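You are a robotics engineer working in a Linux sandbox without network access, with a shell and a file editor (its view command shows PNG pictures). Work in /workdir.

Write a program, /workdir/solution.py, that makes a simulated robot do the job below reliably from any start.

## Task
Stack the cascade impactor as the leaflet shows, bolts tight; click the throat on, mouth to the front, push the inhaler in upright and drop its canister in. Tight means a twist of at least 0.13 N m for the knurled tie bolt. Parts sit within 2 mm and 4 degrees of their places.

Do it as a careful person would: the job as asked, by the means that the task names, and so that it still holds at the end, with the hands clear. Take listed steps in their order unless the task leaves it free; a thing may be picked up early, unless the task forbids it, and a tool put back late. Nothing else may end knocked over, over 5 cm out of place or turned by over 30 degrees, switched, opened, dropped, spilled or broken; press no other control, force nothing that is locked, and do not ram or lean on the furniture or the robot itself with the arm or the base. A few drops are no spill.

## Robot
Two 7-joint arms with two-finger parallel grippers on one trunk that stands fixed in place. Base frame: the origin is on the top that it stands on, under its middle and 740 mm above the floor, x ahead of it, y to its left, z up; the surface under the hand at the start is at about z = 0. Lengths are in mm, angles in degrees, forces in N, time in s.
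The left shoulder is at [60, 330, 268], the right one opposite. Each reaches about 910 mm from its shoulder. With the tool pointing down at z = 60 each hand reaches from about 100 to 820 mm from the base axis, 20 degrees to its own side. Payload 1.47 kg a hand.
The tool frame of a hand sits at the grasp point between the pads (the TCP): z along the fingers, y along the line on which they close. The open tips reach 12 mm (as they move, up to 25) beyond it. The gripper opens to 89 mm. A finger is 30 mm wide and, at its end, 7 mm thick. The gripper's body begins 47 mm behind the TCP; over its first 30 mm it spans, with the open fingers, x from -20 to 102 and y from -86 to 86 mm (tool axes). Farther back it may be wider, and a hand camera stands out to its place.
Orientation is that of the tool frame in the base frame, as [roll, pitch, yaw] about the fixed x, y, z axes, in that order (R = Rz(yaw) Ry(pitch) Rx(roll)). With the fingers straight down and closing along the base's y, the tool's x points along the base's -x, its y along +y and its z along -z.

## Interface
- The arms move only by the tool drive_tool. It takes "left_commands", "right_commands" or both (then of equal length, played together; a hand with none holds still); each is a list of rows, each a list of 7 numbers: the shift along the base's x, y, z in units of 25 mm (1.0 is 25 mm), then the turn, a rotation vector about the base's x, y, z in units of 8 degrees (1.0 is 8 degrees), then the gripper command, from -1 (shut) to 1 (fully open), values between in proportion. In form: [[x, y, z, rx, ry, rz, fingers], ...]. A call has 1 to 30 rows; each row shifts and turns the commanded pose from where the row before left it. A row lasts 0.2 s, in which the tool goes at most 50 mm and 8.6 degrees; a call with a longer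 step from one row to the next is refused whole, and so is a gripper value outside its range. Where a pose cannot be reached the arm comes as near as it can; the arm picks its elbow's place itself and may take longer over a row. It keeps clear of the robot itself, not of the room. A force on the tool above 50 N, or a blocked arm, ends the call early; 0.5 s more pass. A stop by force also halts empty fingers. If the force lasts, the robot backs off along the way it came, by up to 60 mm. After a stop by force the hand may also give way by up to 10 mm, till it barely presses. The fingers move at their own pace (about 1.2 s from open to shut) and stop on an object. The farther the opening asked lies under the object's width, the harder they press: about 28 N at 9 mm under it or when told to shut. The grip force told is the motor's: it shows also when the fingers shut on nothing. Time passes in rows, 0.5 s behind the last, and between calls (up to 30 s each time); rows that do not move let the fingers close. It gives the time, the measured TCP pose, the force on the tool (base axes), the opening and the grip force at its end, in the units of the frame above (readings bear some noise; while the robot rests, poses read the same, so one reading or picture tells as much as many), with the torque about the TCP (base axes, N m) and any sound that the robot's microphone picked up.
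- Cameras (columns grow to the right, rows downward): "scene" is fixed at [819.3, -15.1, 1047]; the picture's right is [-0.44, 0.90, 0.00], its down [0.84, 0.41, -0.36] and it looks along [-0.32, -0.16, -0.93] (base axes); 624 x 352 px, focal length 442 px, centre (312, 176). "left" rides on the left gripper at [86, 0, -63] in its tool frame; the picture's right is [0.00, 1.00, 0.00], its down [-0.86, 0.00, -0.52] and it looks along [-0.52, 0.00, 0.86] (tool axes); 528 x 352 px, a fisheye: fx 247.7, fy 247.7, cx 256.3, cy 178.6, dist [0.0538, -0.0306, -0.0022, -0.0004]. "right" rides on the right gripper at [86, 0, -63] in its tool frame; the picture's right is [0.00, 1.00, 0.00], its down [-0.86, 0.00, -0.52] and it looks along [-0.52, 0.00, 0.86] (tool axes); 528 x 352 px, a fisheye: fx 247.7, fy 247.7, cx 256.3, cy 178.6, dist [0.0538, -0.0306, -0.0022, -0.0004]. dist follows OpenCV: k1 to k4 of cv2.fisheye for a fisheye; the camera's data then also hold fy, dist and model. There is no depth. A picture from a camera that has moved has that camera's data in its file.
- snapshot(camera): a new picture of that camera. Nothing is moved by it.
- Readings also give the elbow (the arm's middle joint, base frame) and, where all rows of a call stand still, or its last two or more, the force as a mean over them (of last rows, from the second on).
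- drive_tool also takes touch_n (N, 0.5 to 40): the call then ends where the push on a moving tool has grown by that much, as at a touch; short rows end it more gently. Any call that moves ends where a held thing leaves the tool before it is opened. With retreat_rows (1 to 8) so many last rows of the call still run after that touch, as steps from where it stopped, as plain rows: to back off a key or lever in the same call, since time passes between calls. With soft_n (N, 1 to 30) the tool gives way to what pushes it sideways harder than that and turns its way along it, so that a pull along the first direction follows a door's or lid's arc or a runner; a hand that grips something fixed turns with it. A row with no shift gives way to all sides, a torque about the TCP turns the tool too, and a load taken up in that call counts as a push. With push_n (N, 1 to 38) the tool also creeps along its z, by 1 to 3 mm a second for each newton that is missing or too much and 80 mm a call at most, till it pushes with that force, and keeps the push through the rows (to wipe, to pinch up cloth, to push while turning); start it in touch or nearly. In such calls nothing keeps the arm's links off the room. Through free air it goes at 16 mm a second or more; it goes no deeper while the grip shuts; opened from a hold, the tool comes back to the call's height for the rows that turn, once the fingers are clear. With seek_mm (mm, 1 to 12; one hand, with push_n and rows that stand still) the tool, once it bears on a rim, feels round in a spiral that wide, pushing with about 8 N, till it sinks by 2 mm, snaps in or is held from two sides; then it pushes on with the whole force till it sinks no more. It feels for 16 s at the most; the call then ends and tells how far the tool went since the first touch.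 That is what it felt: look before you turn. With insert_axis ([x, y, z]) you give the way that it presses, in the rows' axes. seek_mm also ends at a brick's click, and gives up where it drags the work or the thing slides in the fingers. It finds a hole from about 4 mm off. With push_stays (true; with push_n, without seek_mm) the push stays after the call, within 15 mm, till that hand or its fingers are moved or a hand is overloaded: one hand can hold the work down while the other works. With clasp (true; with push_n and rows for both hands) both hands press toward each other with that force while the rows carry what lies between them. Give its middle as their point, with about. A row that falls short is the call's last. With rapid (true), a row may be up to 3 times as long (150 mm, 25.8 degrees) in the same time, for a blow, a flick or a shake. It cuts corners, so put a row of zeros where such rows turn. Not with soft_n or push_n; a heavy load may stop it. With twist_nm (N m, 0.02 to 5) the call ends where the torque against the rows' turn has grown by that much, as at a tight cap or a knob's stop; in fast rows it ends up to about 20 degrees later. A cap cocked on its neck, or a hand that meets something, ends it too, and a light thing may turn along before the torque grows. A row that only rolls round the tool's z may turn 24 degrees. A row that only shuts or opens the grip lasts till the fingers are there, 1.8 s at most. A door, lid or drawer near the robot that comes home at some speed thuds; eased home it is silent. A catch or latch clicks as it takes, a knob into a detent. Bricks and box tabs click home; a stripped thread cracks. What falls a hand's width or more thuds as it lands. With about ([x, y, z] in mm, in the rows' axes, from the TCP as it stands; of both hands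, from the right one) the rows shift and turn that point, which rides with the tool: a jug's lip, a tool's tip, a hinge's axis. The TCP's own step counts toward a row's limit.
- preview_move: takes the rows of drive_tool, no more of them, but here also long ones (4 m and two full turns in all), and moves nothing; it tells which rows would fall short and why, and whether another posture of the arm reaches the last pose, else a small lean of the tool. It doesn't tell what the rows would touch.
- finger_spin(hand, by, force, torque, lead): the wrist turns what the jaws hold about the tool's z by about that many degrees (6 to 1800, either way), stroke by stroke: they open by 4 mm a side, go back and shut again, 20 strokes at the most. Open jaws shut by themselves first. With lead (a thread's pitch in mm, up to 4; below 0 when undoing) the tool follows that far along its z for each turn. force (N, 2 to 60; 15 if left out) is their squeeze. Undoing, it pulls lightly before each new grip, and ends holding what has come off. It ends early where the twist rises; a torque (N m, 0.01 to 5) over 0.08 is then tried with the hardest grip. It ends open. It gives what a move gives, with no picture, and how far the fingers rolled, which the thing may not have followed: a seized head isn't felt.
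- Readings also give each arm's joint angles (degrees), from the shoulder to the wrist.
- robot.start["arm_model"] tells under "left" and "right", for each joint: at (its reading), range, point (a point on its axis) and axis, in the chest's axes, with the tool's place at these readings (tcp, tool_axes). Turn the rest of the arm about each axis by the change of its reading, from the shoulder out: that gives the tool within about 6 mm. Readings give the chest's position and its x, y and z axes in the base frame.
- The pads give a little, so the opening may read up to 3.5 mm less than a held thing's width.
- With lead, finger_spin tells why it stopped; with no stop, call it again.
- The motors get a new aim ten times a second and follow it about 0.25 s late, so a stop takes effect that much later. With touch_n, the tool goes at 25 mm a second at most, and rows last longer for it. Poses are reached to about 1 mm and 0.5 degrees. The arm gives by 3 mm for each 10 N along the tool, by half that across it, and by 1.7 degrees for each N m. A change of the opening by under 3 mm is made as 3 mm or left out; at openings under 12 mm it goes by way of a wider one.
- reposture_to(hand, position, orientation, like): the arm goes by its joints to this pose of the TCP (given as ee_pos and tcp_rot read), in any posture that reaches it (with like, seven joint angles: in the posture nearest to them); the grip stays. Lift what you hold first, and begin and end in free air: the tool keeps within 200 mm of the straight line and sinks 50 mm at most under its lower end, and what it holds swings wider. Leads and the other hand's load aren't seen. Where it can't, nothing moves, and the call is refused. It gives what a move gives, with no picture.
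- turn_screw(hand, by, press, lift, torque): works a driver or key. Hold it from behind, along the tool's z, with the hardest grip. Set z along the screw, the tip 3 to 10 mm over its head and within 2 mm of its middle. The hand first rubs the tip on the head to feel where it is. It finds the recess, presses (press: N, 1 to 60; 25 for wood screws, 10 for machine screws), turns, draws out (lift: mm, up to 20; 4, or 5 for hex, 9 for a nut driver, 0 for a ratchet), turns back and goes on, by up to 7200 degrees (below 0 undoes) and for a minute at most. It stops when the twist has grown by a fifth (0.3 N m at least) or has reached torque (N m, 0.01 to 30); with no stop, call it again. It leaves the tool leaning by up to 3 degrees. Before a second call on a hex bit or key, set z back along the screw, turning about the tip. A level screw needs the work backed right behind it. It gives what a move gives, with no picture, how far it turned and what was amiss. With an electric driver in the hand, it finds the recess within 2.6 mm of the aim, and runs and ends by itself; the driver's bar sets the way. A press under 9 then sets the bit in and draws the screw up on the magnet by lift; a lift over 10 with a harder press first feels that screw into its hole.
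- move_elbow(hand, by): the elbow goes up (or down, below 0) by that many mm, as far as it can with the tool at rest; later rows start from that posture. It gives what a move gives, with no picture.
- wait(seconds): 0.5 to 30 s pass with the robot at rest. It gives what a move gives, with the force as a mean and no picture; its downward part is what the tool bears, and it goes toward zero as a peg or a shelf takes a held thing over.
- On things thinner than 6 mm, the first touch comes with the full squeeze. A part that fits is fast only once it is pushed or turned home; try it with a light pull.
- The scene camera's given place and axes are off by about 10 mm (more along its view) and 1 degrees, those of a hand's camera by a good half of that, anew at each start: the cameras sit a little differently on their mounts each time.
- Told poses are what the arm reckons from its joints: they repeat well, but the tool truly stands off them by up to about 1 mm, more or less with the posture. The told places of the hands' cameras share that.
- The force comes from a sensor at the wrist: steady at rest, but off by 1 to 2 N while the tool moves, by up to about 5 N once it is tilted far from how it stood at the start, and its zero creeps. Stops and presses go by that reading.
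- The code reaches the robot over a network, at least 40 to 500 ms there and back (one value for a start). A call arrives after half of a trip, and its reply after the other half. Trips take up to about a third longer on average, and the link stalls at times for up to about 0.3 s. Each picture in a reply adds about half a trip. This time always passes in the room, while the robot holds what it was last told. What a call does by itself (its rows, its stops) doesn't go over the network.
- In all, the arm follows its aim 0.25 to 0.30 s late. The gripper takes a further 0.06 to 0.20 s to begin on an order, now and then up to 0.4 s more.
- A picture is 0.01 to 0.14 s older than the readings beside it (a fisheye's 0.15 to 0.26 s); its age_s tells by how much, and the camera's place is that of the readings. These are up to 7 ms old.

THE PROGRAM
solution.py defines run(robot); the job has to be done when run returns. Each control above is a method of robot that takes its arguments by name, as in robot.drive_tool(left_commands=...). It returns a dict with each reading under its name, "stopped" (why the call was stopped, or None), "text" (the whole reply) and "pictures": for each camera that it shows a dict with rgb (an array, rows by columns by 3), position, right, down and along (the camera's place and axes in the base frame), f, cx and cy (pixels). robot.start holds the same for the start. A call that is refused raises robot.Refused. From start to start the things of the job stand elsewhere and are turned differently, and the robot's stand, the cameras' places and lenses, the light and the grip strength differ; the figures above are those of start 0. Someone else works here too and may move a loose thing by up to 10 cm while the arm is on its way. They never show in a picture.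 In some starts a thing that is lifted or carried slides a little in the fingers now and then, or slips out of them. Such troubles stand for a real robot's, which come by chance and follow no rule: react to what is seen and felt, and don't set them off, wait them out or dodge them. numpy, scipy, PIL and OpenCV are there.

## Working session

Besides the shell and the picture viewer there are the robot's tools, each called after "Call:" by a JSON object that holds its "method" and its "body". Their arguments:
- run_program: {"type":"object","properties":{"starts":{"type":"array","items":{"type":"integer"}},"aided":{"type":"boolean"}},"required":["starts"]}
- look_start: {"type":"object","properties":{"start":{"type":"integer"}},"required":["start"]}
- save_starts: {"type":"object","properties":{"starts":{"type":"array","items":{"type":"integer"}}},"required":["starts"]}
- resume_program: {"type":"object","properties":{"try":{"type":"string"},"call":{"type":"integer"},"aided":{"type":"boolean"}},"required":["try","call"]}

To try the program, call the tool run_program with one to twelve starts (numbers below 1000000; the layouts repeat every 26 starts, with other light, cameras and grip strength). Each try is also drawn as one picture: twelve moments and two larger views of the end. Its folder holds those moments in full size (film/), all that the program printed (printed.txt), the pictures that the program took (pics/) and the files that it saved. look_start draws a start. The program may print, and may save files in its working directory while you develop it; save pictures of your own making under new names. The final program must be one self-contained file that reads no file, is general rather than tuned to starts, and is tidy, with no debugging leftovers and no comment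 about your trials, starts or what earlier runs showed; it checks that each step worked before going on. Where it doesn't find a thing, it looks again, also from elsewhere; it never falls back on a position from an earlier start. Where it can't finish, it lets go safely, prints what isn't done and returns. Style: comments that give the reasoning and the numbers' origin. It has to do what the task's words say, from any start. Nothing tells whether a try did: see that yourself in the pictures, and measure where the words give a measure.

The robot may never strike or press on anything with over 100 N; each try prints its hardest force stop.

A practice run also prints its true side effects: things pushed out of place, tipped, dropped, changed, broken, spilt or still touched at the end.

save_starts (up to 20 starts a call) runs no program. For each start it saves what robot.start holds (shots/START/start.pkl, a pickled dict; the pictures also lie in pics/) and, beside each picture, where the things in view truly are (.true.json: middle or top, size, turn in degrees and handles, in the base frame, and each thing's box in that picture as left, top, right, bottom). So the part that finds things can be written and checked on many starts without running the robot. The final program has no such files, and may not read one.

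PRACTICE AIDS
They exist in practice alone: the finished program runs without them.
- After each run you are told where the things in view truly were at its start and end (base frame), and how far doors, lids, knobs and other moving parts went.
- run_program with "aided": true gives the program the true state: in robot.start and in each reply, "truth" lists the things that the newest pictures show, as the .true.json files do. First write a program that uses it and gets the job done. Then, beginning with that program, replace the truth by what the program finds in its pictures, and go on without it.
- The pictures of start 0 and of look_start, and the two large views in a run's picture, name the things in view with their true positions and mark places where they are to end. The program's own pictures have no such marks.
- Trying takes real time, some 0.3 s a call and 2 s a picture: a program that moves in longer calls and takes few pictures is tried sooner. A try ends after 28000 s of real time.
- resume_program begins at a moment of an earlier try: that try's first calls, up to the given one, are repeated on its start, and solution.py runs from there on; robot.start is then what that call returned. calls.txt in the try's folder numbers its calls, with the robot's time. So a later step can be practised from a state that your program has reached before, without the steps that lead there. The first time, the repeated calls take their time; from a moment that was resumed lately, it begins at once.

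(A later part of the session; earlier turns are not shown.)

```bash
cd /workdir && ls && wc -l src/* && cat build.sh && cat dev.py
```

```text
build.sh
core.py
dev.py
dv.py
exp1.py
exp2.py
fitdev.py
harvest.py
lg.py
lib0.py
m1.py
m2.py
m3.py
m4.py
m5.py
main.py
pics
pv.py
replay.py
rp.py
runs
shots
solution.py
src
st.py
start0
t1.py
t10.py
t11.py
t12.py
t13.py
t14.py
t15.py
t16.py
t17.py
t18.py
t19.py
t2.py
t20.py
t3.py
t4.py
t5.py
t6.py
t7.py
t8.py
t9.py
v
v1.pkl
v2.pkl
v3.pkl
v5.pkl
vt.py
xb.sh
  137 src/a_geometry.py
  170 src/b_shapes.py
  139 src/c_view.py
  129 src/d_find.py
  160 src/e_arm.py
   87 src/f_parts.py
  174 src/g_bench.py
  256 src/h_handling.py
  232 src/i_job.py
 1484 total
#!/bin/bash
# build.sh [RUN N]: core.py (with dev lines), solution.py (dev harness, resuming at the step that begins at call N); build.sh final: the clean program
cd /workdir; cat src/[a-y]_*.py > core.py
if [ "$1" = final ]; then grep -v '#DEV' core.py > solution.py; else cat core.py dev.py > solution.py; [ -n "$1" ] && sed -i "s|^RESUME = None|RESUME = ('/workdir/runs/$1', $2)|" solution.py; fi; true


# ---- development harness (not part of the final program) ----
import pickle as _pickle, os as _os, time as _time, glob as _glob, traceback as _tb
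np.set_printoptions(precision=2, suppress=True, linewidth=170)


def trace(*a):
    line = " ".join(("%.2f" % x if isinstance(x, float) else str(x)) for x in a)
    line = "[%d %.0f] " % (REC.n, REC.last["clock"]) + line
    if REC.robot is None:
        print(line)
    else:
        with open("trace.txt", "a") as f:
            f.write(line + "\n")


def _pack(reply):
    r = dict(reply)
    r["pictures"] = {c: {**p, "rgb": cv2.imencode(".png", p["rgb"])[1]} for c, p in (reply.get("pictures") or {}).items()}
    return r


def _unpack(reply):
    r = dict(reply)
    r["pictures"] = {c: {**p, "rgb": cv2.imdecode(p["rgb"], cv2.IMREAD_COLOR)} for c, p in reply["pictures"].items()}
    return r


def load_log(path):
    out = []
    with open(path, "rb") as f:
        while True:
            try:
                out.append(_pickle.load(f))
            except (EOFError, _pickle.UnpicklingError):
                return out


def _append(path, item):
    with open(path, "ab") as f:
        _pickle.dump(item, f)


class EndOfLog(BaseException):
    pass


class Recorder:
    """Logs all calls. With a robot, `played` is only copied; without one it is played from call `n` on."""

    def __init__(self, robot, played=None, path="log.pkl", n=0):
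        self.robot, self.played, self.n, self.path = robot, played or [], n, path
        self.Refused = robot.Refused if robot else ValueError
        self.start = _unpack(self.played[0][2]) if played else robot.start
        self.last = self.start
        for entry in self.played[:n + 1]:
            self.last = {**self.last, **entry[2]}
            if path:
                _append(path, entry)
        if not played:
            _append(path, ("start", {}, _pack(self.start)))

    def __getattr__(self, name):
        def call(**args):
            self.n += 1
            if self.robot is None:
                if self.n >= len(self.played):
                    raise EndOfLog()
                was, old, reply = self.played[self.n]
                if was != name or [k for k in old if "commands" in k] != [k for k in args if "commands" in k]:
                    print("REPLAY DIFFERS at", self.n, was, list(old), name, list(args))
                    raise EndOfLog()
                reply = _unpack(reply)
            else:
                try:
                    reply = getattr(self.robot, name)(**args)
                except self.Refused as e:
                    trace("REFUSED", name, str(e)[:300])
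                    _append(self.path, (name, args, _pack({**self.last, "pictures": {}, "stopped": "refused"})))
                    raise
                _append(self.path, (name, args, _pack(reply)))
            self.last = {**self.last, **reply}
            return reply
        return call


def _P(p):
    return p.place.copy(), p.axes.copy()


def _parts(J):
    return [*J.stages, J.cone, J.throat, J.inhaler, *J.bolts, J.canister, J.filter, *J.cups]


def get_state(J):
    parts = _parts(J)
    return dict(parts=[(_P(p), p.found, p.finder and p.finder.side, p in J.loose) for p in parts],
                fittings=[parts.index(p) for p in J.fittings], boards=[_P(b) for b in J.boards],
                stack=J.stack and _P(J.stack), sleeves=[s.place.copy() for s in J.sleeves],
                arms=[({k: v for k, v in a.reply.items() if k != "pictures"}, _P(a.tool), a.asked, a.mount.copy(), a.grey) for a in J.arms])


def stack_shape(stages_done):
    shape = BASE
    for k in range(stages_done):
        shape += STAGE.moved(z=FIRST_LEVEL + k * STAGE_RISE) + (CUP if k else FILTER).moved(z=FIRST_LEVEL + k * STAGE_RISE)
    return shape


def set_state(J, st):
    parts = _parts(J)
    for p, (pose, found, finder, loose) in zip(parts, st["parts"]):
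        p.put(Pose(*pose)); p.found = found; p.finder = finder and J.arms[finder == "right"]
        if not loose:
            J.loose.remove(p)
            if p in J.bolts:
                p.shape = BOLT
    J.fittings = [parts[i] for i in st["fittings"]]
    J.boards = [Thing(BOARD, b[0], Pose(*b).yaw) for b in st["boards"]]
    done = sum(p not in J.loose for p in J.stages)
    J.stack = Thing(stack_shape(done), st["stack"][0], Pose(*st["stack"]).yaw)
    if sum(p not in J.loose for p in J.cups + [J.filter]) > done:
        J.stack.shape += CUP.moved(z=FIRST_LEVEL + done * STAGE_RISE)
    J.sleeves = [Thing(SLEEVE, s) for s in st["sleeves"]]
    for a, (reply, tool, asked, mount, grey) in zip(J.arms, st["arms"]):
        a.reply, a.tool, a.asked, a.grey = reply, Pose(*tool), asked, grey
        a.mount[:] = mount


_run, _steps, _look, _drive = run, Job.steps, Arm.look, Arm.drive
RESUME = None
DEV = dict(job=None, step=None, pend=[], skip=0, state=None, out=".")


def _flush():
    J = DEV["job"]
    for d, arm in DEV["pend"]:
        parts = _parts(J)
        d.update(parts=[(p.kind.name, _P(p), p in J.loose) for p in parts], held=parts.index(arm.held) if arm.held else None,
                 stack=J.stack and _P(J.stack), mount=arm.mount.copy())
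        if DEV["out"]:
            _append(DEV["out"] + "/looks.pkl", d)
    DEV["pend"].clear()


def _dev_steps(self):
    DEV["job"] = self
    if DEV["state"]:
        set_state(self, DEV["state"])
    for index, (name, step) in enumerate(_steps(self)):
        if index >= DEV["skip"]:
            _flush()
            DEV["step"] = name
            if DEV["out"] and not DEV.get("over"):
                _append(DEV["out"] + "/states.pkl", (REC.n, index, name, get_state(self)))
            yield name, step


def _dev_look(self):
    _flush()
    view = _look(self)
    DEV["pend"].append((dict(n=REC.n, side=self.side, tool=_P(self.tool), opening=self.opening, step=DEV["step"]), self))
    return view


def _dev_drive(self, *a, **k):
    _flush()
    return _drive(self, *a, **k)


Job.steps, Arm.look, Arm.drive = _dev_steps, _dev_look, _dev_drive


def resume_from(folder, n):
    _, DEV["skip"], _, DEV["state"] = [s for s in load_log(folder + "/states.pkl") if s[0] == n][0]


def run(robot):
    global REC
    t = _time.time()
    if RESUME:
        resume_from(*RESUME)
        REC = Recorder(robot, load_log(RESUME[0] + "/log.pkl")[:RESUME[1] + 1], n=RESUME[1])
    else:
        REC = Recorder(robot)
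    try:
        _run(REC)
    finally:
        _flush()
        print("calls", REC.n, "real", round(_time.time() - t), "cpu", round(_time.process_time()))
```

```bash
cd /workdir && cat src/h_handling.py
```

```text
# ---------------------------------------------------------------------------
# Taking a part and bringing it to its seat
# ---------------------------------------------------------------------------

class Handling(Bench):
    def awkwardness(self, arm, tool, part, highest):
        """What it costs to have the tool there, and on its way at `highest`: crowding by other
        things, a nearly straight arm, and a wrist near the end of its roll (175 degrees)."""
        spare = min(arm.spare_reach(tool), arm.spare_reach(highest))
        roll = abs(arm.roll(tool))
        if spare < 14 or roll > 165:
            return math.inf
        points = tool.point(underside(part.kind.width + 12))
        near = [thing for thing in self.things(without=part) + [self.trunk]
                if apart(thing.place, tool.place) < 220]
        gaps = np.concatenate([[8]] + [thing.shape.gaps(thing.own(points)) for thing in near])
        crowding = np.sum(np.maximum(8 - gaps, 0) ** 2)
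        return crowding + (max(35 - spare, 0) / 10) ** 2 + (roll / 110) ** 4

    def plan(self, part, seat):
        """Chooses the arm, the grasp and the part's spin in its seat, as upright as may be."""
        seat.spin = 0
        home, hover = seat.pose(), seat.hover()
        height = max(self.clear_height(part.place, hover.place, part), hover.place[2])
        lifted, arriving = (Pose(at_height(p.place, height), p.axes) for p in (part, hover))
        best = (math.inf,)
        for lean, arm in itertools.product((0, 6, -6, 12, -12, 18, -18, 24, -24), self.arms):
            toll = (lean / 6) ** 2 + (0 if arm is part.finder else 6)
            costs_there = {}  # by the tool's yaw against the seat's host
            for twist in part.kind.twists if toll < best[0] else ():
                grasp = part.grasp(twist, lean)
                cost = toll + self.awkwardness(arm, part @ grasp, part, lifted @ grasp)
                for spin in range(0, 360, part.kind.period or 15) if cost < best[0] else ():
                    yaw = (twist + spin) % 360
                    if yaw in seat.yaws and yaw not in costs_there:
                        spun = Pose(np.zeros(3), turn(spin * UP)) @ grasp
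                        costs_there[yaw] = self.awkwardness(arm, home @ spun, part, arriving @ spun)
                    if cost + costs_there.get(yaw, math.inf) < best[0]:
                        best = (cost + costs_there[yaw], arm, grasp, spin)
                        info = np.array([lean, twist, cost, costs_there[yaw]])  #DEV
        if best[0] > 400:
            raise Trouble(f"neither hand can take the {part.kind.name} to its place")
        _, arm, grasp, seat.spin = best
        trace("plan", part.kind.name, arm.side, info, seat.spin, height)  #DEV
        return arm, grasp

    def see(self, view, part, freedoms):
        """Refines a part's pose by a picture. Returns whether the picture bears it out."""
        screens, before = self.things(without=part), Pose(part.place, part.axes)
        fit([view], [(part, freedoms)], (6, 4, 2, 1.5), screens)
        trace("   see", part.kind.name, before.own(part.place), wrap(part.yaw - before.yaw), agreement([view], part, screens))  #DEV
        if agreement([view], part, screens) > 0.5:
            return True
        part.put(before)
        return False

    def take(self, part, seat):
        """Grips the part; looks for it anew where it is not, or no longer, at its place."""
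        for _ in range(6):
            if not part.found:
                self.search(part)
            arm, grasp = self.plan(part, seat)
            self.use(arm).asked = part.kind.width + 14
            over = part.shape.top - part.kind.tips  # this far up, the fingers are clear of it
            hover = (part @ grasp).shifted(max(over + 25, 75 - part.place[2] - part.kind.tips) * UP)
            arm.travel(hover, self.clear_height(arm.tool.place, part.place) + 25)
            part.found = self.see(arm.look(), part, part.freedoms)
            if not part.found:
                continue
            arm.go((part @ grasp).shifted((over + 12) * UP))
            if self.see(arm.look(), part, part.freedoms) and self.grip(arm, part, grasp, over):
                return arm
            arm.rise(hover.place[2], pace=15)
        raise Trouble(f"the {part.kind.name} could not be gripped")

    def grip(self, arm, part, grasp, over):
        """Comes down round the part, shuts the fingers and measures how it lies in them."""
        arm.go((part @ grasp).shifted((over + 6) * UP), within=0.8)
        if arm.move(part @ grasp, pace=5, touch_n=6):
            return False
        arm.set_opening(0)
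        trace("   gripped", arm.opening, float(arm.reading("grip_force")), arm.tool.place - (part @ grasp).place)  #DEV
        part.axes = turn((arm.tool @ grasp.inverse).yaw * UP)  # the pads have squared it up
        if abs(arm.opening - part.kind.width) > 2 or not self.see(arm.look(), part, SLIDE):
            arm.set_opening(part.kind.width + 14)
            return False
        arm.held, arm.grip = part, arm.tool.inverse @ part
        part.origin = Pose(part.place, part.axes)
        if part.shape is SLEEVED_BOLT:  # it is drawn out of its sleeve, slowly
            self.sleeves.append(Thing(SLEEVE, part.place))
            part.shape = BOLT
            arm.shift((SLEEVE.top + 8) * UP, pace=10)
        return True

    def carry(self, arm, goal):
        """Takes the part that is held over all that stands in the way, to a pose."""
        part = arm.held
        height = self.clear_height(part.place, goal.place, part)
        arm.travel(goal @ arm.grip.inverse, height + arm.tool.place[2] - part.place[2])

    def release(self, arm):
        part = arm.held
        arm.let_go(10)
        arm.shift((part.shape.top - part.kind.tips + 25) * UP, pace=15)

    def put_back(self, arm):
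        """Sets the part down by touch where it was taken from, and lets go."""
        part = arm.held
        drop = 12 + (SLEEVE.top if part.shape is BOLT else 12 if part is self.throat else 0)
        self.carry(arm, part.origin.shifted(drop * UP))
        arm.shift(-(drop + 10) * UP, pace=2, touch_n=4)
        self.release(arm)
        part.put(part.origin)

    def see_stack(self, views, rough=None):
        """Refines the pose of the stack, if the pictures bear it out; the fittings go along."""
        stack = Thing(self.stack.shape, (rough or self.stack).place, (rough or self.stack).yaw)
        screens = self.fittings + [arm.held for arm in self.arms if arm.held]
        fit(views, [(stack, SLIDE_AND_TURN)], (6, 4, 2, 1.5), screens)
        trace("   stack", stack.place[:2], stack.yaw, agreement(views, stack, screens))  #DEV
        if agreement(views, stack, screens) < 0.5:
            return False
        for fitting in self.fittings:
            fitting.put(stack @ self.stack.inverse @ fitting)
        self.stack.put(stack)
        return True

    def find_stack(self, arm):
        """Looks for the stack from several sides; it stands loose and may have been moved."""
        top = max(thing.place[2] + thing.shape.top for thing in (self.stack, *self.fittings))
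        hanging = length(arm.grip.place) if arm.held else 25
        for rolls in ((-70, 0, 70), (-120, -40, 40, 120)):
            trace("search stack")  #DEV
            views = self.look_around(arm, self.stack.place, max(top + hanging + 20, 180), rolls)
            rough, _ = find_plate(views, BASE, self.stack.place, 130)
            if self.see_stack(views) or self.see_stack(views, rough):
                return
        raise Trouble("the stack was not found")

    def see_load(self, arm, view):
        """Measures how the part lies in the fingers now. Returns whether it has slid in them."""
        part, tool = arm.held, arm.tool
        before = tool @ arm.grip
        part.put(before)
        slid = not self.see(view, part, SLIDE) or length(part.place - before.place) > 1.8
        if slid:  # which way it went shows only in its size, so the best of several fits is kept
            guesses = [Thing(part.shape, before.place + tool.axes @ way, before.yaw)
                       for way in lattice(((-5, 5), (0, 0), (-5, 5)), 5)]
            for guess in guesses:
                fit([view], [(guess, SHIFT)], (6, 4, 3, 2, 1.5), self.fittings)
            part.put(max(guesses, key=lambda guess: agreement([view], guess, self.fittings)))
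            trace("   SLID", (part.place - before.place) @ tool.axes, agreement([view], part, self.fittings))  #DEV
        arm.grip = tool.inverse @ part
        return slid

    def see_host(self, view, seat):
        """Refines the pose of what has the seat. The throat hides the stack from over its mouth."""
        seen = seat.host in (self.throat, self.inhaler) or self.see_stack([view])
        if seat.host is self.stack:
            return seen
        return self.see(view, seat.host, SLIDE if seat.host is self.inhaler else SLIDE_AND_TURN)

    def line_up(self, arm, seat):
        """Brings the part in line with its seat. One picture shows both, so the errors of the
        camera's place fall out."""
        for _ in range(5):
            view = arm.look()
            if self.see_load(arm, view) and seat.host is self.stack:
                raise Slid  # these seats are so shallow that the height must be known
            if not self.see_host(view, seat):
                self.find_stack(arm)
                self.carry(arm, seat.hover())
            elif length(seat.hover().place - arm.held.place) > 3:
                arm.go(seat.hover() @ arm.grip.inverse, within=1)
            else:
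                arm.go(seat.pose(seat.near) @ arm.grip.inverse, within=0.5, pace=10)
                return
        raise Trouble(f"the {arm.held.kind.name} could not be lined up")

    def feel_home(self, arm, seat, force, beyond=3.0):
        """Moves the part along its way till it touches. Returns how far it then is from home."""
        arm.shift(seat.inward * (seat.short_of(arm.held) + beyond), pace=1.5, touch_n=force)
        trace("   felt", seat.host.own(arm.held.place) - seat.place, arm.reading("force"))  #DEV
        return seat.short_of(arm.held)

    def settle(self, arm, seat, force, rows=6):
        """Presses, giving way sideways, so that the seat's bevel centres the part. Returns how
        far it then is from home."""
        before = arm.tool  #DEV
        arm.stand(rows, push_n=force, soft_n=1, insert_axis=seat.inward.tolist())
        trace("   settled", seat.host.own(arm.held.place) - seat.place, "tool", before.own(arm.tool.place), turn_between(before.axes, arm.tool.axes), arm.reading("force"))  #DEV
        return seat.short_of(arm.held)

    def seat_part(self, arm, seat, insert):
        """A picture doesn't tell well how far along its line of sight a part is. So where the
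        part won't go in, it is next taken to lie higher or lower in the fingers."""
        for change in (0, 0, 1.5, -3, 4.5, -6, 3):
            if change and seat.host is self.stack:
                raise Slid
            sight = arm.grip.place - arm.camera.place
            arm.grip = arm.grip.shifted(change * sight / sight[2])
            self.line_up(arm, seat)
            if insert(arm, seat):
                return
            arm.shift(-seat.inward * (seat.far - seat.short_of(arm.held)), pace=6, soft_n=2)
        raise Trouble(f"the {arm.held.kind.name} does not go home")

    def is_seated(self, arm, part, seat):
        """Whether a picture, if need be from another side, shows the part at rest in its seat."""
        for roll in (0, 35, 35):
            if roll:
                swing = -math.copysign(roll, arm.roll_now())
                arm.go(Pose(arm.tool.place + 10 * UP, turn(swing * UP) @ arm.tool.axes))
            view = arm.look()
            self.see_host(view, seat)
            part.put(seat.rest())
            if self.see(view, part, SLIDE if part is self.inhaler else part.freedoms):
                return seat.host is not self.stack or apart(part.place, seat.rest().place) < 3
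        part.found = False
        return False

    def install(self, part, seat, insert):
        """Takes a part to its seat, has `insert` put it in, lets go and checks by a picture."""
        for _ in range(5):
            try:
                arm = self.take(part, seat)
                try:
                    self.carry(arm, seat.hover())
                    self.seat_part(arm, seat, insert)
                except Slid:
                    print(f"The {part.kind.name} is set down, to be taken anew.")
                    self.put_back(arm)
                    continue
            except Lost:
                print(f"The {part.kind.name} has slipped out of the fingers.")
                part.found = False
                continue
            self.release(arm)
            if self.is_seated(arm, part, seat):
                self.loose.remove(part)
                return
        raise Trouble(f"the {part.kind.name} is not in its place")

    def let_go_safely(self):
        """Puts back what a hand still holds, or else lowers it onto what is under it."""
        for arm in self.arms:
            with contextlib.suppress(Trouble, Lost, self.robot.Refused):
                if arm.held:
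                    self.put_back(arm)
            with contextlib.suppress(Trouble, Lost, self.robot.Refused):
                if arm.held:
                    arm.shift(-arm.held.place[2] * UP, pace=5, touch_n=4)
                arm.let_go(8)
                arm.shift(60 * UP, pace=15)
```

```bash
cd /workdir && cat src/i_job.py
```

```text
# ---------------------------------------------------------------------------
# The job
# ---------------------------------------------------------------------------

# Heights over the table, found by touch.
CONE_LEVEL = FIRST_LEVEL + 6 * STAGE_RISE
EAR_TOP = CONE_LEVEL + 14
BOLT_REST = 49.0    # a bolt's tip, as it stands on the thread in its post
BOLT_DOWN = 43.0    # and once its head is on the ear; the pitch is 1 mm
THROAT_LEVEL = 147.3

# The cone's neck stands close by a bolt's head: at this height of the TCP and this opening the
# fingers roll round the head and clear the neck by about 2 mm.
SPIN_HEIGHT = 181.3
SPIN_OPENING = 27.5
TIGHT = 0.13  # N m, as the task asks


class Job(Handling):
    def steps(self):
        """The leaflet's steps, in its order."""
        yield "find the parts", self.survey
        for number, stage in enumerate(self.stages):
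            level, name = FIRST_LEVEL + number * STAGE_RISE, stage.kind.name
            if number:
                yield f"put a cup under the {name}", lambda: self.stack_up(self.next_cup(), level)
            else:
                yield "put the filter on the base", lambda: self.stack_up(self.filter, level)
            yield f"stack the {name}", lambda: self.stack_up(stage, level)
        yield "put the cone on", lambda: self.stack_up(self.cone, CONE_LEVEL)
        yield "put the bolts in", self.put_bolts_in
        yield "tighten the bolts", self.tighten_bolts
        yield "click the throat on", self.fit_throat
        yield "push the inhaler in", self.fit_inhaler
        yield "drop the canister in", self.fit_canister

    def next_cup(self):
        """The cups are all alike; they are taken from right to left."""
        return min((cup for cup in self.cups if cup in self.loose), key=lambda cup: cup.place[1])

    def stack_up(self, part, level):
        def insert(arm, seat):
            # A part that stays on the seat's rim stands 2.5 to 3 mm high.
            return self.feel_home(arm, seat, 4) < 4.5 and self.settle(arm, seat, 5) < 1.5

        # The lowest parts are lined up from above the posts.
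        self.install(part, Seat(self.stack, level * UP, max(22, 60 - level), 8), insert)
        if part is self.cone:  # the plays of the stages add up, so it is kept track of by itself
            part.axes = turn(wrap(part.yaw - self.stack.yaw, 180) * UP) @ self.stack.axes
            self.fittings.append(part)
        else:
            self.stack.shape += part.shape.moved(z=level)

    def put_bolts_in(self):
        for bolt, side in zip(sorted(self.bolts, key=lambda bolt: -length(bolt.place)), (-1, 1)):
            self.put_bolt_in(bolt, side)

    def put_bolt_in(self, bolt, side):
        def insert(arm, seat):
            # Through the cone's ear first; then toward the post, and the loose cone goes along.
            arm.shift(-18 * UP, pace=2, touch_n=2)
            if seat.short_of(bolt) > ear - 8:
                return False
            over_post = self.stack.point([0, side * POST_Y, BOLT_REST + 12])
            arm.shift(over_post - bolt.place, pace=5, touch_n=5)
            return self.feel_home(arm, seat, 3, beyond=6) < 8 and self.settle(arm, seat, 3) < 4.5

        ear = EAR_TOP - BOLT_REST
        from_outside = [(yaw - 90 * side) % 360 for yaw in range(-45, 46, 15)]
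        place = [0, side * POST_Y, BOLT_REST - CONE_LEVEL]
        self.install(bolt, Seat(self.cone, place, ear + 11, ear + 5, yaws=from_outside), insert)
        self.fittings.append(bolt)

    def see_head(self, bolt):
        """Measures where a bolt's head is, and returns the arm, which is then over it. Pictures
        from opposite sides give its middle free of the camera's errors. The fingers stand on
        either side of it, neither toward the cone's neck."""
        arm = self.use(self.nearest_arm(self.stack.place))
        arm.asked, height = SPIN_OPENING, SPIN_HEIGHT + 25
        for _ in range(3):
            outward, views = arm.outward_yaw(bolt.place), []
            roll = np.clip((self.stack.yaw + 90 - outward) % 180, 25, 155)
            for yaw in (outward + roll - 180, outward + roll):
                arm.travel(Pose(at_height(bolt.place, height), attitude(yaw)), height)
                views.append(arm.look())
            self.see_stack(views)
            heads = [Thing(BOLT_HEAD, at_height(bolt.place, z)) for z in (BOLT_DOWN, BOLT_REST)]
            for head in heads:
                fit(views, [(head, SHIFT)], (6, 4, 3, 2, 1.5))
            head = max(heads, key=lambda head: agreement(views, head))
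            trace("   head", self.stack.own(head.place), agreement(views, head), roll)  #DEV
            if agreement(views, head) > 0.5:
                bolt.place = head.place
                return arm
            self.find_stack(arm)
        raise Trouble("a bolt's head was not found")

    def reach_round(self, arm, bolt):
        """Lowers the open fingers round the head that they stand over."""
        goal = Pose(at_height(bolt.place, SPIN_HEIGHT), attitude(arm.tool.yaw))
        for _ in range(3):
            arm.go(goal.shifted(18 * UP), within=0.6)
            if not arm.move(goal, pace=4, touch_n=4):
                return
        raise Trouble("the fingers do not get round a bolt's head")

    def wind_back(self, arm):
        """Opens, and rolls anticlockwise to where the wrist has room for a stroke."""
        arm.set_opening(SPIN_OPENING)
        angle = 135 - arm.roll_now()
        count = max(1, math.ceil(abs(angle) / 22.5))
        upright = turn_between(arm.tool.axes, attitude(arm.tool.yaw))
        rise = SPIN_HEIGHT - arm.tool.place[2]
        arm.drive([[0, 0, rise, *upright]] + [[0, 0, 0, 0, 0, angle / count]] * count)

    def leave(self, arm):
        arm.set_opening(SPIN_OPENING)
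        arm.shift(25 * UP, pace=12)

    def spin(self, arm, angle):
        """Turns the head in strokes. The grip is light, so that the head can sink in it, and the
        hand gives way sideways, so that it doesn't drag the base about."""
        while True:
            stroke = min(angle, arm.roll_now() + 135)
            count = math.ceil(stroke / 22.5)
            arm.asked = BOLT_KIND.width - 4.8
            rows = [np.zeros(6)] * 2 + [[0, 0, 0, 0, 0, -stroke / count]] * count
            angle -= stroke
            if arm.drive(rows, twist_nm=0.12, soft_n=2) or angle < 20:
                return
            self.wind_back(arm)

    def run_down(self, bolt):
        """Spins a bolt down till its head is just short of the ear. One that went on alone would
        lever the cone up on the other side, and lift the other bolt off its thread."""
        for _ in range(4):
            arm = self.see_head(bolt)
            if bolt.place[2] < BOLT_DOWN + 2:
                return
            # While it stands on the thread, its height is known better than the pictures tell.
            height = BOLT_REST if bolt.place[2] > BOLT_REST - 1.5 else bolt.place[2]
            self.reach_round(arm, bolt)
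            self.spin(arm, 360 * (height - BOLT_DOWN - 0.5))
            self.leave(arm)
        raise Trouble("a bolt does not take its thread")

    def tighten(self, bolt, wanted):
        """Turns on with the hardest grip, in small steps, till the head bears that twist. It is
        read at rest, where the sensor is good to 0.02 N m. Returns what the head has borne."""
        arm = self.see_head(bolt)
        self.reach_round(arm, bolt)
        borne = 0
        for _ in range(4):
            self.wind_back(arm)
            zero, twists = np.mean([arm.twist() for _ in range(3)]), [0]
            arm.asked = 0
            arm.stand(3, soft_n=2)
            while borne < wanted and arm.roll_now() > -125:
                arm.drive([[0, 0, 0, 0, 0, -5]] * 3)
                twists.append(arm.twist() - zero)
                borne = max(borne, min(twists[-2:]))
            trace("   twists", np.array(twists[1:]), arm.reading("force"), float(arm.reading("grip_force")))  #DEV
            # The fingers slip on the head at about 0.2 N m; weak ones may not get that far.
            if borne >= wanted or np.median(twists) > TIGHT:
                break
        self.leave(arm)
        return borne

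    def tighten_bolts(self):
        """By turns, so that the cone stays level; the last round shows that both still hold."""
        for bolt in self.bolts:
            self.run_down(bolt)
        for wanted in (0.07, 0.18, 0.18):
            borne = [self.tighten(bolt, wanted) for bolt in self.bolts]
        print("The bolts bear", " and ".join(f"{twist:.2f}" for twist in borne), "N m.")
        if min(borne) < TIGHT:
            raise Trouble("a bolt does not get tight")

    def fit_throat(self):
        def insert(arm, seat):
            # Its bore narrows 9 mm short of home. The catch takes at about 20 N.
            if self.feel_home(arm, seat, 4) > 14 or self.settle(arm, seat, 5, rows=12) > 6:
                return False
            for force in (10, 18, 23, 28):
                arm.stand(8, push_n=force, soft_n=2, insert_axis=seat.inward.tolist())
                trace("   pushed", force, seat.short_of(arm.held), arm.reading("force"))  #DEV
                if arm.heard:
                    return True
            return False

        self.install(self.throat, Seat(self.cone, (THROAT_LEVEL - CONE_LEVEL) * UP, 26, 20), insert)
        self.fittings.append(self.throat)

    def fit_inhaler(self):
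        def insert(arm, seat):
            # It slides in easily; over 4 N at this height would tip the stack.
            return self.settle(arm, seat, 3, rows=25) < 3

        # The play in the throat's mouth lets it sag by 3 degrees.
        sag = Pose([0.2, 0, -0.6], turn([0, 3, 0]))
        seat = Seat(self.throat, [49.8, 0, 23.4], 26, 18, way=[1, 0, 0], sag=sag)
        self.install(self.inhaler, seat, insert)
        self.fittings.append(self.inhaler)

    def fit_canister(self):
        def insert(arm, seat):
            # It is let go 3 mm over its seat, before the fingers meet the inhaler's rim.
            short = self.feel_home(arm, seat, 3, beyond=-3)
            if 38 < short < 46 and self.settle(arm, seat, 2, rows=3) < 38:
                short = self.feel_home(arm, seat, 3, beyond=-3)
            return short < 15

        self.install(self.canister, Seat(self.inhaler, 15 * UP, 51, 46), insert)
        self.fittings.append(self.canister)


def run(robot):
    job = Job(robot)
    steps = job.steps()
    for name, step in steps:
        trace("STEP", name)  #DEV
        try:
            step()
        except (Trouble, robot.Refused) as trouble:
            DEV["over"] = True; trace("TROUBLE", _tb.format_exc()); steps = ()  #DEV
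            print(f"Stopped: {trouble}.")
            print("Not done:", "; ".join([name] + [later for later, _ in steps]))
            job.let_go_safely()
            return
    print("The impactor is assembled.")
```

```bash
cd /workdir && cat src/a_geometry.py src/b_shapes.py
```

```text
import colorsys
import contextlib
import itertools
import math
from typing import NamedTuple

import cv2
import numpy as np
from scipy.fft import fft2, ifft2, next_fast_len
from scipy.spatial.transform import Rotation

UP = np.array([0.0, 0.0, 1.0])


class Trouble(Exception):
    """A step did not work, and trying again has not helped."""


class Lost(Exception):
    """The part has left the fingers."""


class Slid(Exception):
    """How the part lies in the fingers is no longer known well enough."""


# ---------------------------------------------------------------------------
# Geometry (mm and degrees, in the base frame unless said otherwise)
# ---------------------------------------------------------------------------

def turn(vector):
    """The rotation matrix of a rotation vector."""
    return Rotation.from_rotvec(np.radians(vector)).as_matrix()


def turn_between(before, after):
    """The rotation vector that takes one orientation to another."""
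    return np.degrees(Rotation.from_matrix(after @ before.T).as_rotvec())


def heading(yaw):
    return np.array([math.cos(math.radians(yaw)), math.sin(math.radians(yaw)), 0.0])


def bearing(vector):
    return math.degrees(math.atan2(vector[1], vector[0]))


def wrap(angle, period=360):
    return (angle + period / 2) % period - period / 2


def length(vector):
    return float(np.linalg.norm(vector))


def apart(a, b):
    """The distance of two places as seen from above."""
    return math.hypot(a[0] - b[0], a[1] - b[1])


def at_height(place, z):
    return np.array([place[0], place[1], z], float)


def lattice(box, spacing):
    """Points spread through a box that is given by its three spans."""
    lines = [np.linspace(a, b, 1 + math.ceil(abs(b - a) / spacing)) for a, b in box]
    return np.stack(np.meshgrid(*lines), -1).reshape(-1, 3)


class Pose:
    def __init__(self, place, axes):
        self.place, self.axes = np.array(place, float), np.array(axes, float)

    @property
    def yaw(self):
        return bearing(self.axes[:, 1]) - 90

    def point(self, own):
        """Points of this pose's own frame, in the base frame."""
        return self.place + np.asarray(own, float) @ self.axes.T

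    def own(self, point):
        return (point - self.place) @ self.axes

    def shifted(self, way):
        return Pose(self.place + way, self.axes)

    def __matmul__(self, inner):
        """A pose that is given in this one's frame, in the base frame."""
        return Pose(self.point(inner.place), self.axes @ inner.axes)

    @property
    def inverse(self):
        return Pose(self.own(np.zeros(3)), self.axes.T)

    def put(self, pose):
        self.place, self.axes = pose.place.copy(), pose.axes.copy()


# ---------------------------------------------------------------------------
# The gripper
# ---------------------------------------------------------------------------

FULL_OPENING = 88.8


def attitude(yaw, lean=0.0):
    """The tool's orientation. At yaw 0 the fingers close along y and the camera rides on the
    -x side. A lean tips the wrist away from the camera's side, about the closing line."""
    return turn(yaw * UP) @ turn([0, lean, 0]) @ np.diag([-1.0, 1.0, -1.0])


def tip_reach(opening):
    """How far the fingertips stand beyond the TCP: the fingers swing on an arc (measured)."""
    return float(np.interp(opening, [0, 10, 20, 28, 36, 54, 70, 89],
                           [24.4, 25.0, 25.2, 25.1, 24.4, 22.1, 18.7, 12.3]))


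def finger_boxes(opening):
    """The blade, rib, knuckle and link of each finger, as spans along the tool's axes."""
    tip, inner = tip_reach(opening), opening / 2
    boxes = []
    for side in (-1, 1):
        boxes += [((-15, 15), (side * inner, side * (inner + 8)), (tip - 40, tip + 1)),
                  ((-9, 9), (side * inner, side * (inner + 16)), (tip - 40, tip - 8)),
                  ((-17, 17), (side * inner, side * (inner + 22)), (-50, tip - 31)),
                  ((-17, 17), (side * inner, side * 75), (-50, tip - 52))]
    return boxes


def underside(opening):
    """Points on those faces of the hand that come down on things, in the tool's frame."""
    boxes = finger_boxes(opening) + [((-20, 102), (-86, 86), (-47, -47)),  # the body
                                     ((-55, 115), (-86, 86), (-77, -77))]  # wrist and camera
    return np.vstack([lattice((xs, ys, (z, z)), 9) for xs, ys, (_, z) in boxes])

# ---------------------------------------------------------------------------
# Shapes: the edges that a camera sees of a thing, and the solids that hide edges
# ---------------------------------------------------------------------------

class Shape:
    """In the thing's own frame: z up from its foot, x to its front."""

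    def __init__(self, edges=(), walls=(), rods=(), blocks=()):
        self.edges = np.reshape(edges, (-1, 9))    # a point on an edge, its direction, its rounding
        self.walls = np.reshape(walls, (-1, 4))    # y, z0, z1, r: outlines of upright cylinders
        self.rods = np.reshape(rods, (-1, 5))      # y, z0, z1, r0, r1: solid frustums
        self.blocks = np.reshape(blocks, (-1, 6))  # x0, x1, y0, y1, z0, z1: solid boxes

    def __add__(self, other):
        return Shape(*(np.vstack([mine, vars(other)[key]]) for key, mine in vars(self).items()))

    def moved(self, y=0.0, z=0.0):
        return Shape(self.edges + [0, y, z, *np.zeros(6)], self.walls + [y, z, z, 0],
                     self.rods + [y, z, z, 0, 0], self.blocks + [0, 0, y, y, z, z])

    def on_both_sides(self, y):
        return self.moved(y) + self.moved(-y)

    def hides(self, points, eye):
        """Which points have one of the solids between them and the eye."""
        rays = eye - points
        rays /= np.linalg.norm(rays, axis=1, keepdims=True)
        steps = np.r_[0.4, 1:12, 12:150:2.5]
        x, y, z = (points[:, None] + rays[:, None] * steps[:, None]).T
        inside = np.zeros(x.shape, bool)
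        skin = 0.25  # an edge is not hidden by the solid that it lies on
        for middle, z0, z1, r0, r1 in self.rods:
            radius = r0 + (r1 - r0) * (z - z0) / (z1 - z0) - skin
            inside |= (z > z0) & (z < z1 - skin) & (x * x + (y - middle) ** 2 < radius ** 2)
        for x0, x1, y0, y1, z0, z1 in self.blocks:
            inside |= ((x > x0 + skin) & (x < x1 - skin) & (y > y0 + skin) & (y < y1 - skin)
                       & (z > z0) & (z < z1 - skin))
        return inside.any(axis=0)

    @property
    def top(self):
        return max([*self.rods[:, 2], *self.blocks[:, 5]])

    def gaps(self, points):
        """For each solid, how near it the points pass as they come straight down."""
        x, y, z = points.T
        gaps = [np.where(z < z1 + 3, np.hypot(x, y - middle) - max(r0, r1), np.inf).min()
                for middle, _, z1, r0, r1 in self.rods]
        gaps += [np.where(z < z1 + 3, np.max([x0 - x, x - x1, y0 - y, y - y1], 0), np.inf).min()
                 for x0, x1, y0, y1, _, z1 in self.blocks]
        return np.array(gaps)

    def seen_from(self, eye):
        """The edges that are in plain sight from there."""
        edges = [self.edges]
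        for y, z0, z1, r in self.walls:
            way = eye - [0, y, 0]
            spread = math.degrees(math.acos(min(1.0, r / apart(way, (0, 0)))))
            for side in (-spread, spread):
                foot = [0, y, 0] + r * heading(bearing(way) + side)
                edges.append(line(foot + z0 * UP, foot + z1 * UP).edges)
        points, directions, roundings = np.hsplit(np.vstack(edges), 3)
        # A rounded edge shows only as an outline, where the line of sight grazes it.
        radii = np.linalg.norm(roundings, axis=1) / math.sqrt(2)
        across = np.cross(directions, eye - points)
        across /= np.linalg.norm(across, axis=1, keepdims=True)
        bulges = np.sum(across * roundings, axis=1)
        shown = (np.abs(bulges) >= 0.9 * radii) & ~self.hides(points, eye)
        points = points - roundings + across * np.copysign(radii, bulges)[:, None]
        return points[shown], directions[shown]


def line(start, end, spacing=3.0):
    start, way = np.array(start, float), np.subtract(end, start)
    shares = np.linspace(0.1, 0.9, max(3, round(length(way) / spacing)))
    return Shape([[*(start + share * way), *(way / length(way)), 0, 0, 0] for share in shares])


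def outline(corners, spacing=3.0):
    return sum((line(a, b, spacing) for a, b in zip(corners, corners[1:] + corners[:1])), Shape())


def ring(r, z):
    angles = np.linspace(0, 360, max(16, round(1.8 * r)), endpoint=False)
    return Shape([[*(r * heading(a) + z * UP), *heading(a + 90), 0, 0, 0] for a in angles])


def rod(r, z0, z1, top_r=None):
    return Shape(rods=[0, z0, z1, r, top_r or r])


def post(r, z0, z1):
    """A rod whose sides show against what lies behind it."""
    return rod(r, z0, z1) + Shape(walls=[0, z0, z1, r])


def rectangle(x0, x1, half, z, spacing=3.0):
    return outline([(x0, -half, z), (x1, -half, z), (x1, half, z), (x0, half, z)], spacing)


def block(x0, x1, half, z0, z1):
    return Shape(blocks=[x0, x1, -half, half, z0, z1])


def cuboid(x0, x1, half, z0, z1, radius):
    """A box with rounded edges. A rounding leads from the middle of the curve to the corner."""
    uprights = (line((x, y, z0), (x, y, z1), 2) for x in (x0, x1) for y in (-half, half))
    shape = sum(uprights, block(x0, x1, half, z0, z1) + rectangle(x0, x1, half, z0, 2)
                + rectangle(x0, x1, half, z1, 2))
    points, directions, roundings = np.hsplit(shape.edges, 3)
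    roundings += radius * np.sign(points - [(x0 + x1) / 2, 0, (z0 + z1) / 2]) * (directions == 0)
    return shape


def slab(depth, width, top, spacing):
    """A dark plate lying on the table."""
    sides = (-depth / 2, depth / 2, width / 2)
    return block(*sides, -1, top) + rectangle(*sides, top, spacing) + rectangle(*sides, 0, spacing)


# The sizes below were measured on the parts, in calibrated close views and with the gripper.
BOARD_TOP = 8.0
POST_Y = 43.0      # the two posts of the base, and the cone's ears over them
FIRST_LEVEL = 20.0  # the ring on the base, where the stack begins
STAGE_RISE = 18.0  # what each stage adds to the stack

BOARD = slab(248, 253, BOARD_TOP, 10)  # one is 248 mm wide, the other 258
BASE = (slab(90, 130, 14, 5) + rectangle(30.3, 42.8, 25.5, 14)  # the plate and its yellow label
        + ring(27.2, 19.6) + rod(27, 0, FIRST_LEVEL)
        + (ring(8, 52) + post(8, 14, 52)).on_both_sides(POST_Y))
FILTER = ring(16.9, 11.2) + ring(18, 0) + rod(18, 0, 11)
CUP = ring(18.2, 12) + ring(18, 0) + rod(18, 0, 12)
STAGE = (ring(27.1, 3.3) + ring(27.1, 17.8) + rod(27, 0, 18)  # the coloured band
         + ring(22.8, 18) + ring(22.8, 21.3) + rod(22.8, 0, 21.3))  # the spigot
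EARS = sum((line((x, y * 26, z), (x, y * 50, z)) for x in (-11.5, 11.5) for y in (-1, 1)
            for z in (6, 14)), block(-11.5, 11.5, 54.6, 6, 14))
CONE = (ring(27.2, 0) + ring(27.2, 14) + rod(27, 0, 14) + rod(27, 13.7, 22.5, 15)
        + ring(15, 22.5) + post(15, 22.5, 36.4) + ring(15, 36.4) + ring(11.2, 36.4)  # the neck
        + EARS + line((-7, 0, 14), (7, 0, 14)).on_both_sides(54.6)
        + ring(4.5, 14).on_both_sides(POST_Y))
BOLT_HEAD = ring(10.6, 120.2) + ring(10.6, 106) + post(10.6, 106, 120.2)
BOLT = BOLT_HEAD + post(2.7, 0, 100)
SLEEVE = ring(7.3, 57) + post(7.3, 0, 57)  # what a bolt stands in on its board
SLEEVED_BOLT = BOLT + SLEEVE
THROAT = cuboid(-14.9, 17.3, 15, 17, 52.2, 1.7) + cuboid(17.3, 36.1, 16.2, 21.9, 49.8, 3.8) + rod(11, 0, 17)
MOUTHPIECE = cuboid(-30.2, 0, 10.6, 4.7, 20.2, 3.2) + outline(  # and its black opening
    [(-30.2, -7.9, 6.8), (-30.2, 7.9, 6.8), (-30.2, 7.9, 16.6), (-30.2, -7.9, 16.6)], 2)
INHALER = ring(14.5, 0) + post(14.5, 0, 56.2) + ring(14.5, 56.2) + ring(12.4, 56.2) + MOUTHPIECE
CANISTER = (ring(10.2, 0) + rod(10.2, 0, 8) + post(11.7, 8, 54.2) + ring(11.7, 54.2)
            + ring(11.7, 42.6))  # the label's blue band
TRUNK = rod(56, 0, 40) + rod(45, 0, 130) + rod(22, 0, 900)  # the robot's own


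class Thing(Pose):
    """A shape at a pose."""

    def __init__(self, shape, place, yaw=0.0):
        super().__init__(place, turn(yaw * UP))
        self.shape = shape

    def edges_for(self, view, screens=()):
        """The points and directions of the edges that this view should show."""
        points, directions = self.shape.seen_from(self.own(view.eye))
        points, directions = self.point(points), directions @ self.axes.T
        shown = view.shows(points)
        for screen in screens:
            shown[shown] = ~screen.shape.hides(screen.own(points[shown]), screen.own(view.eye))
        return points[shown], directions[shown]
```

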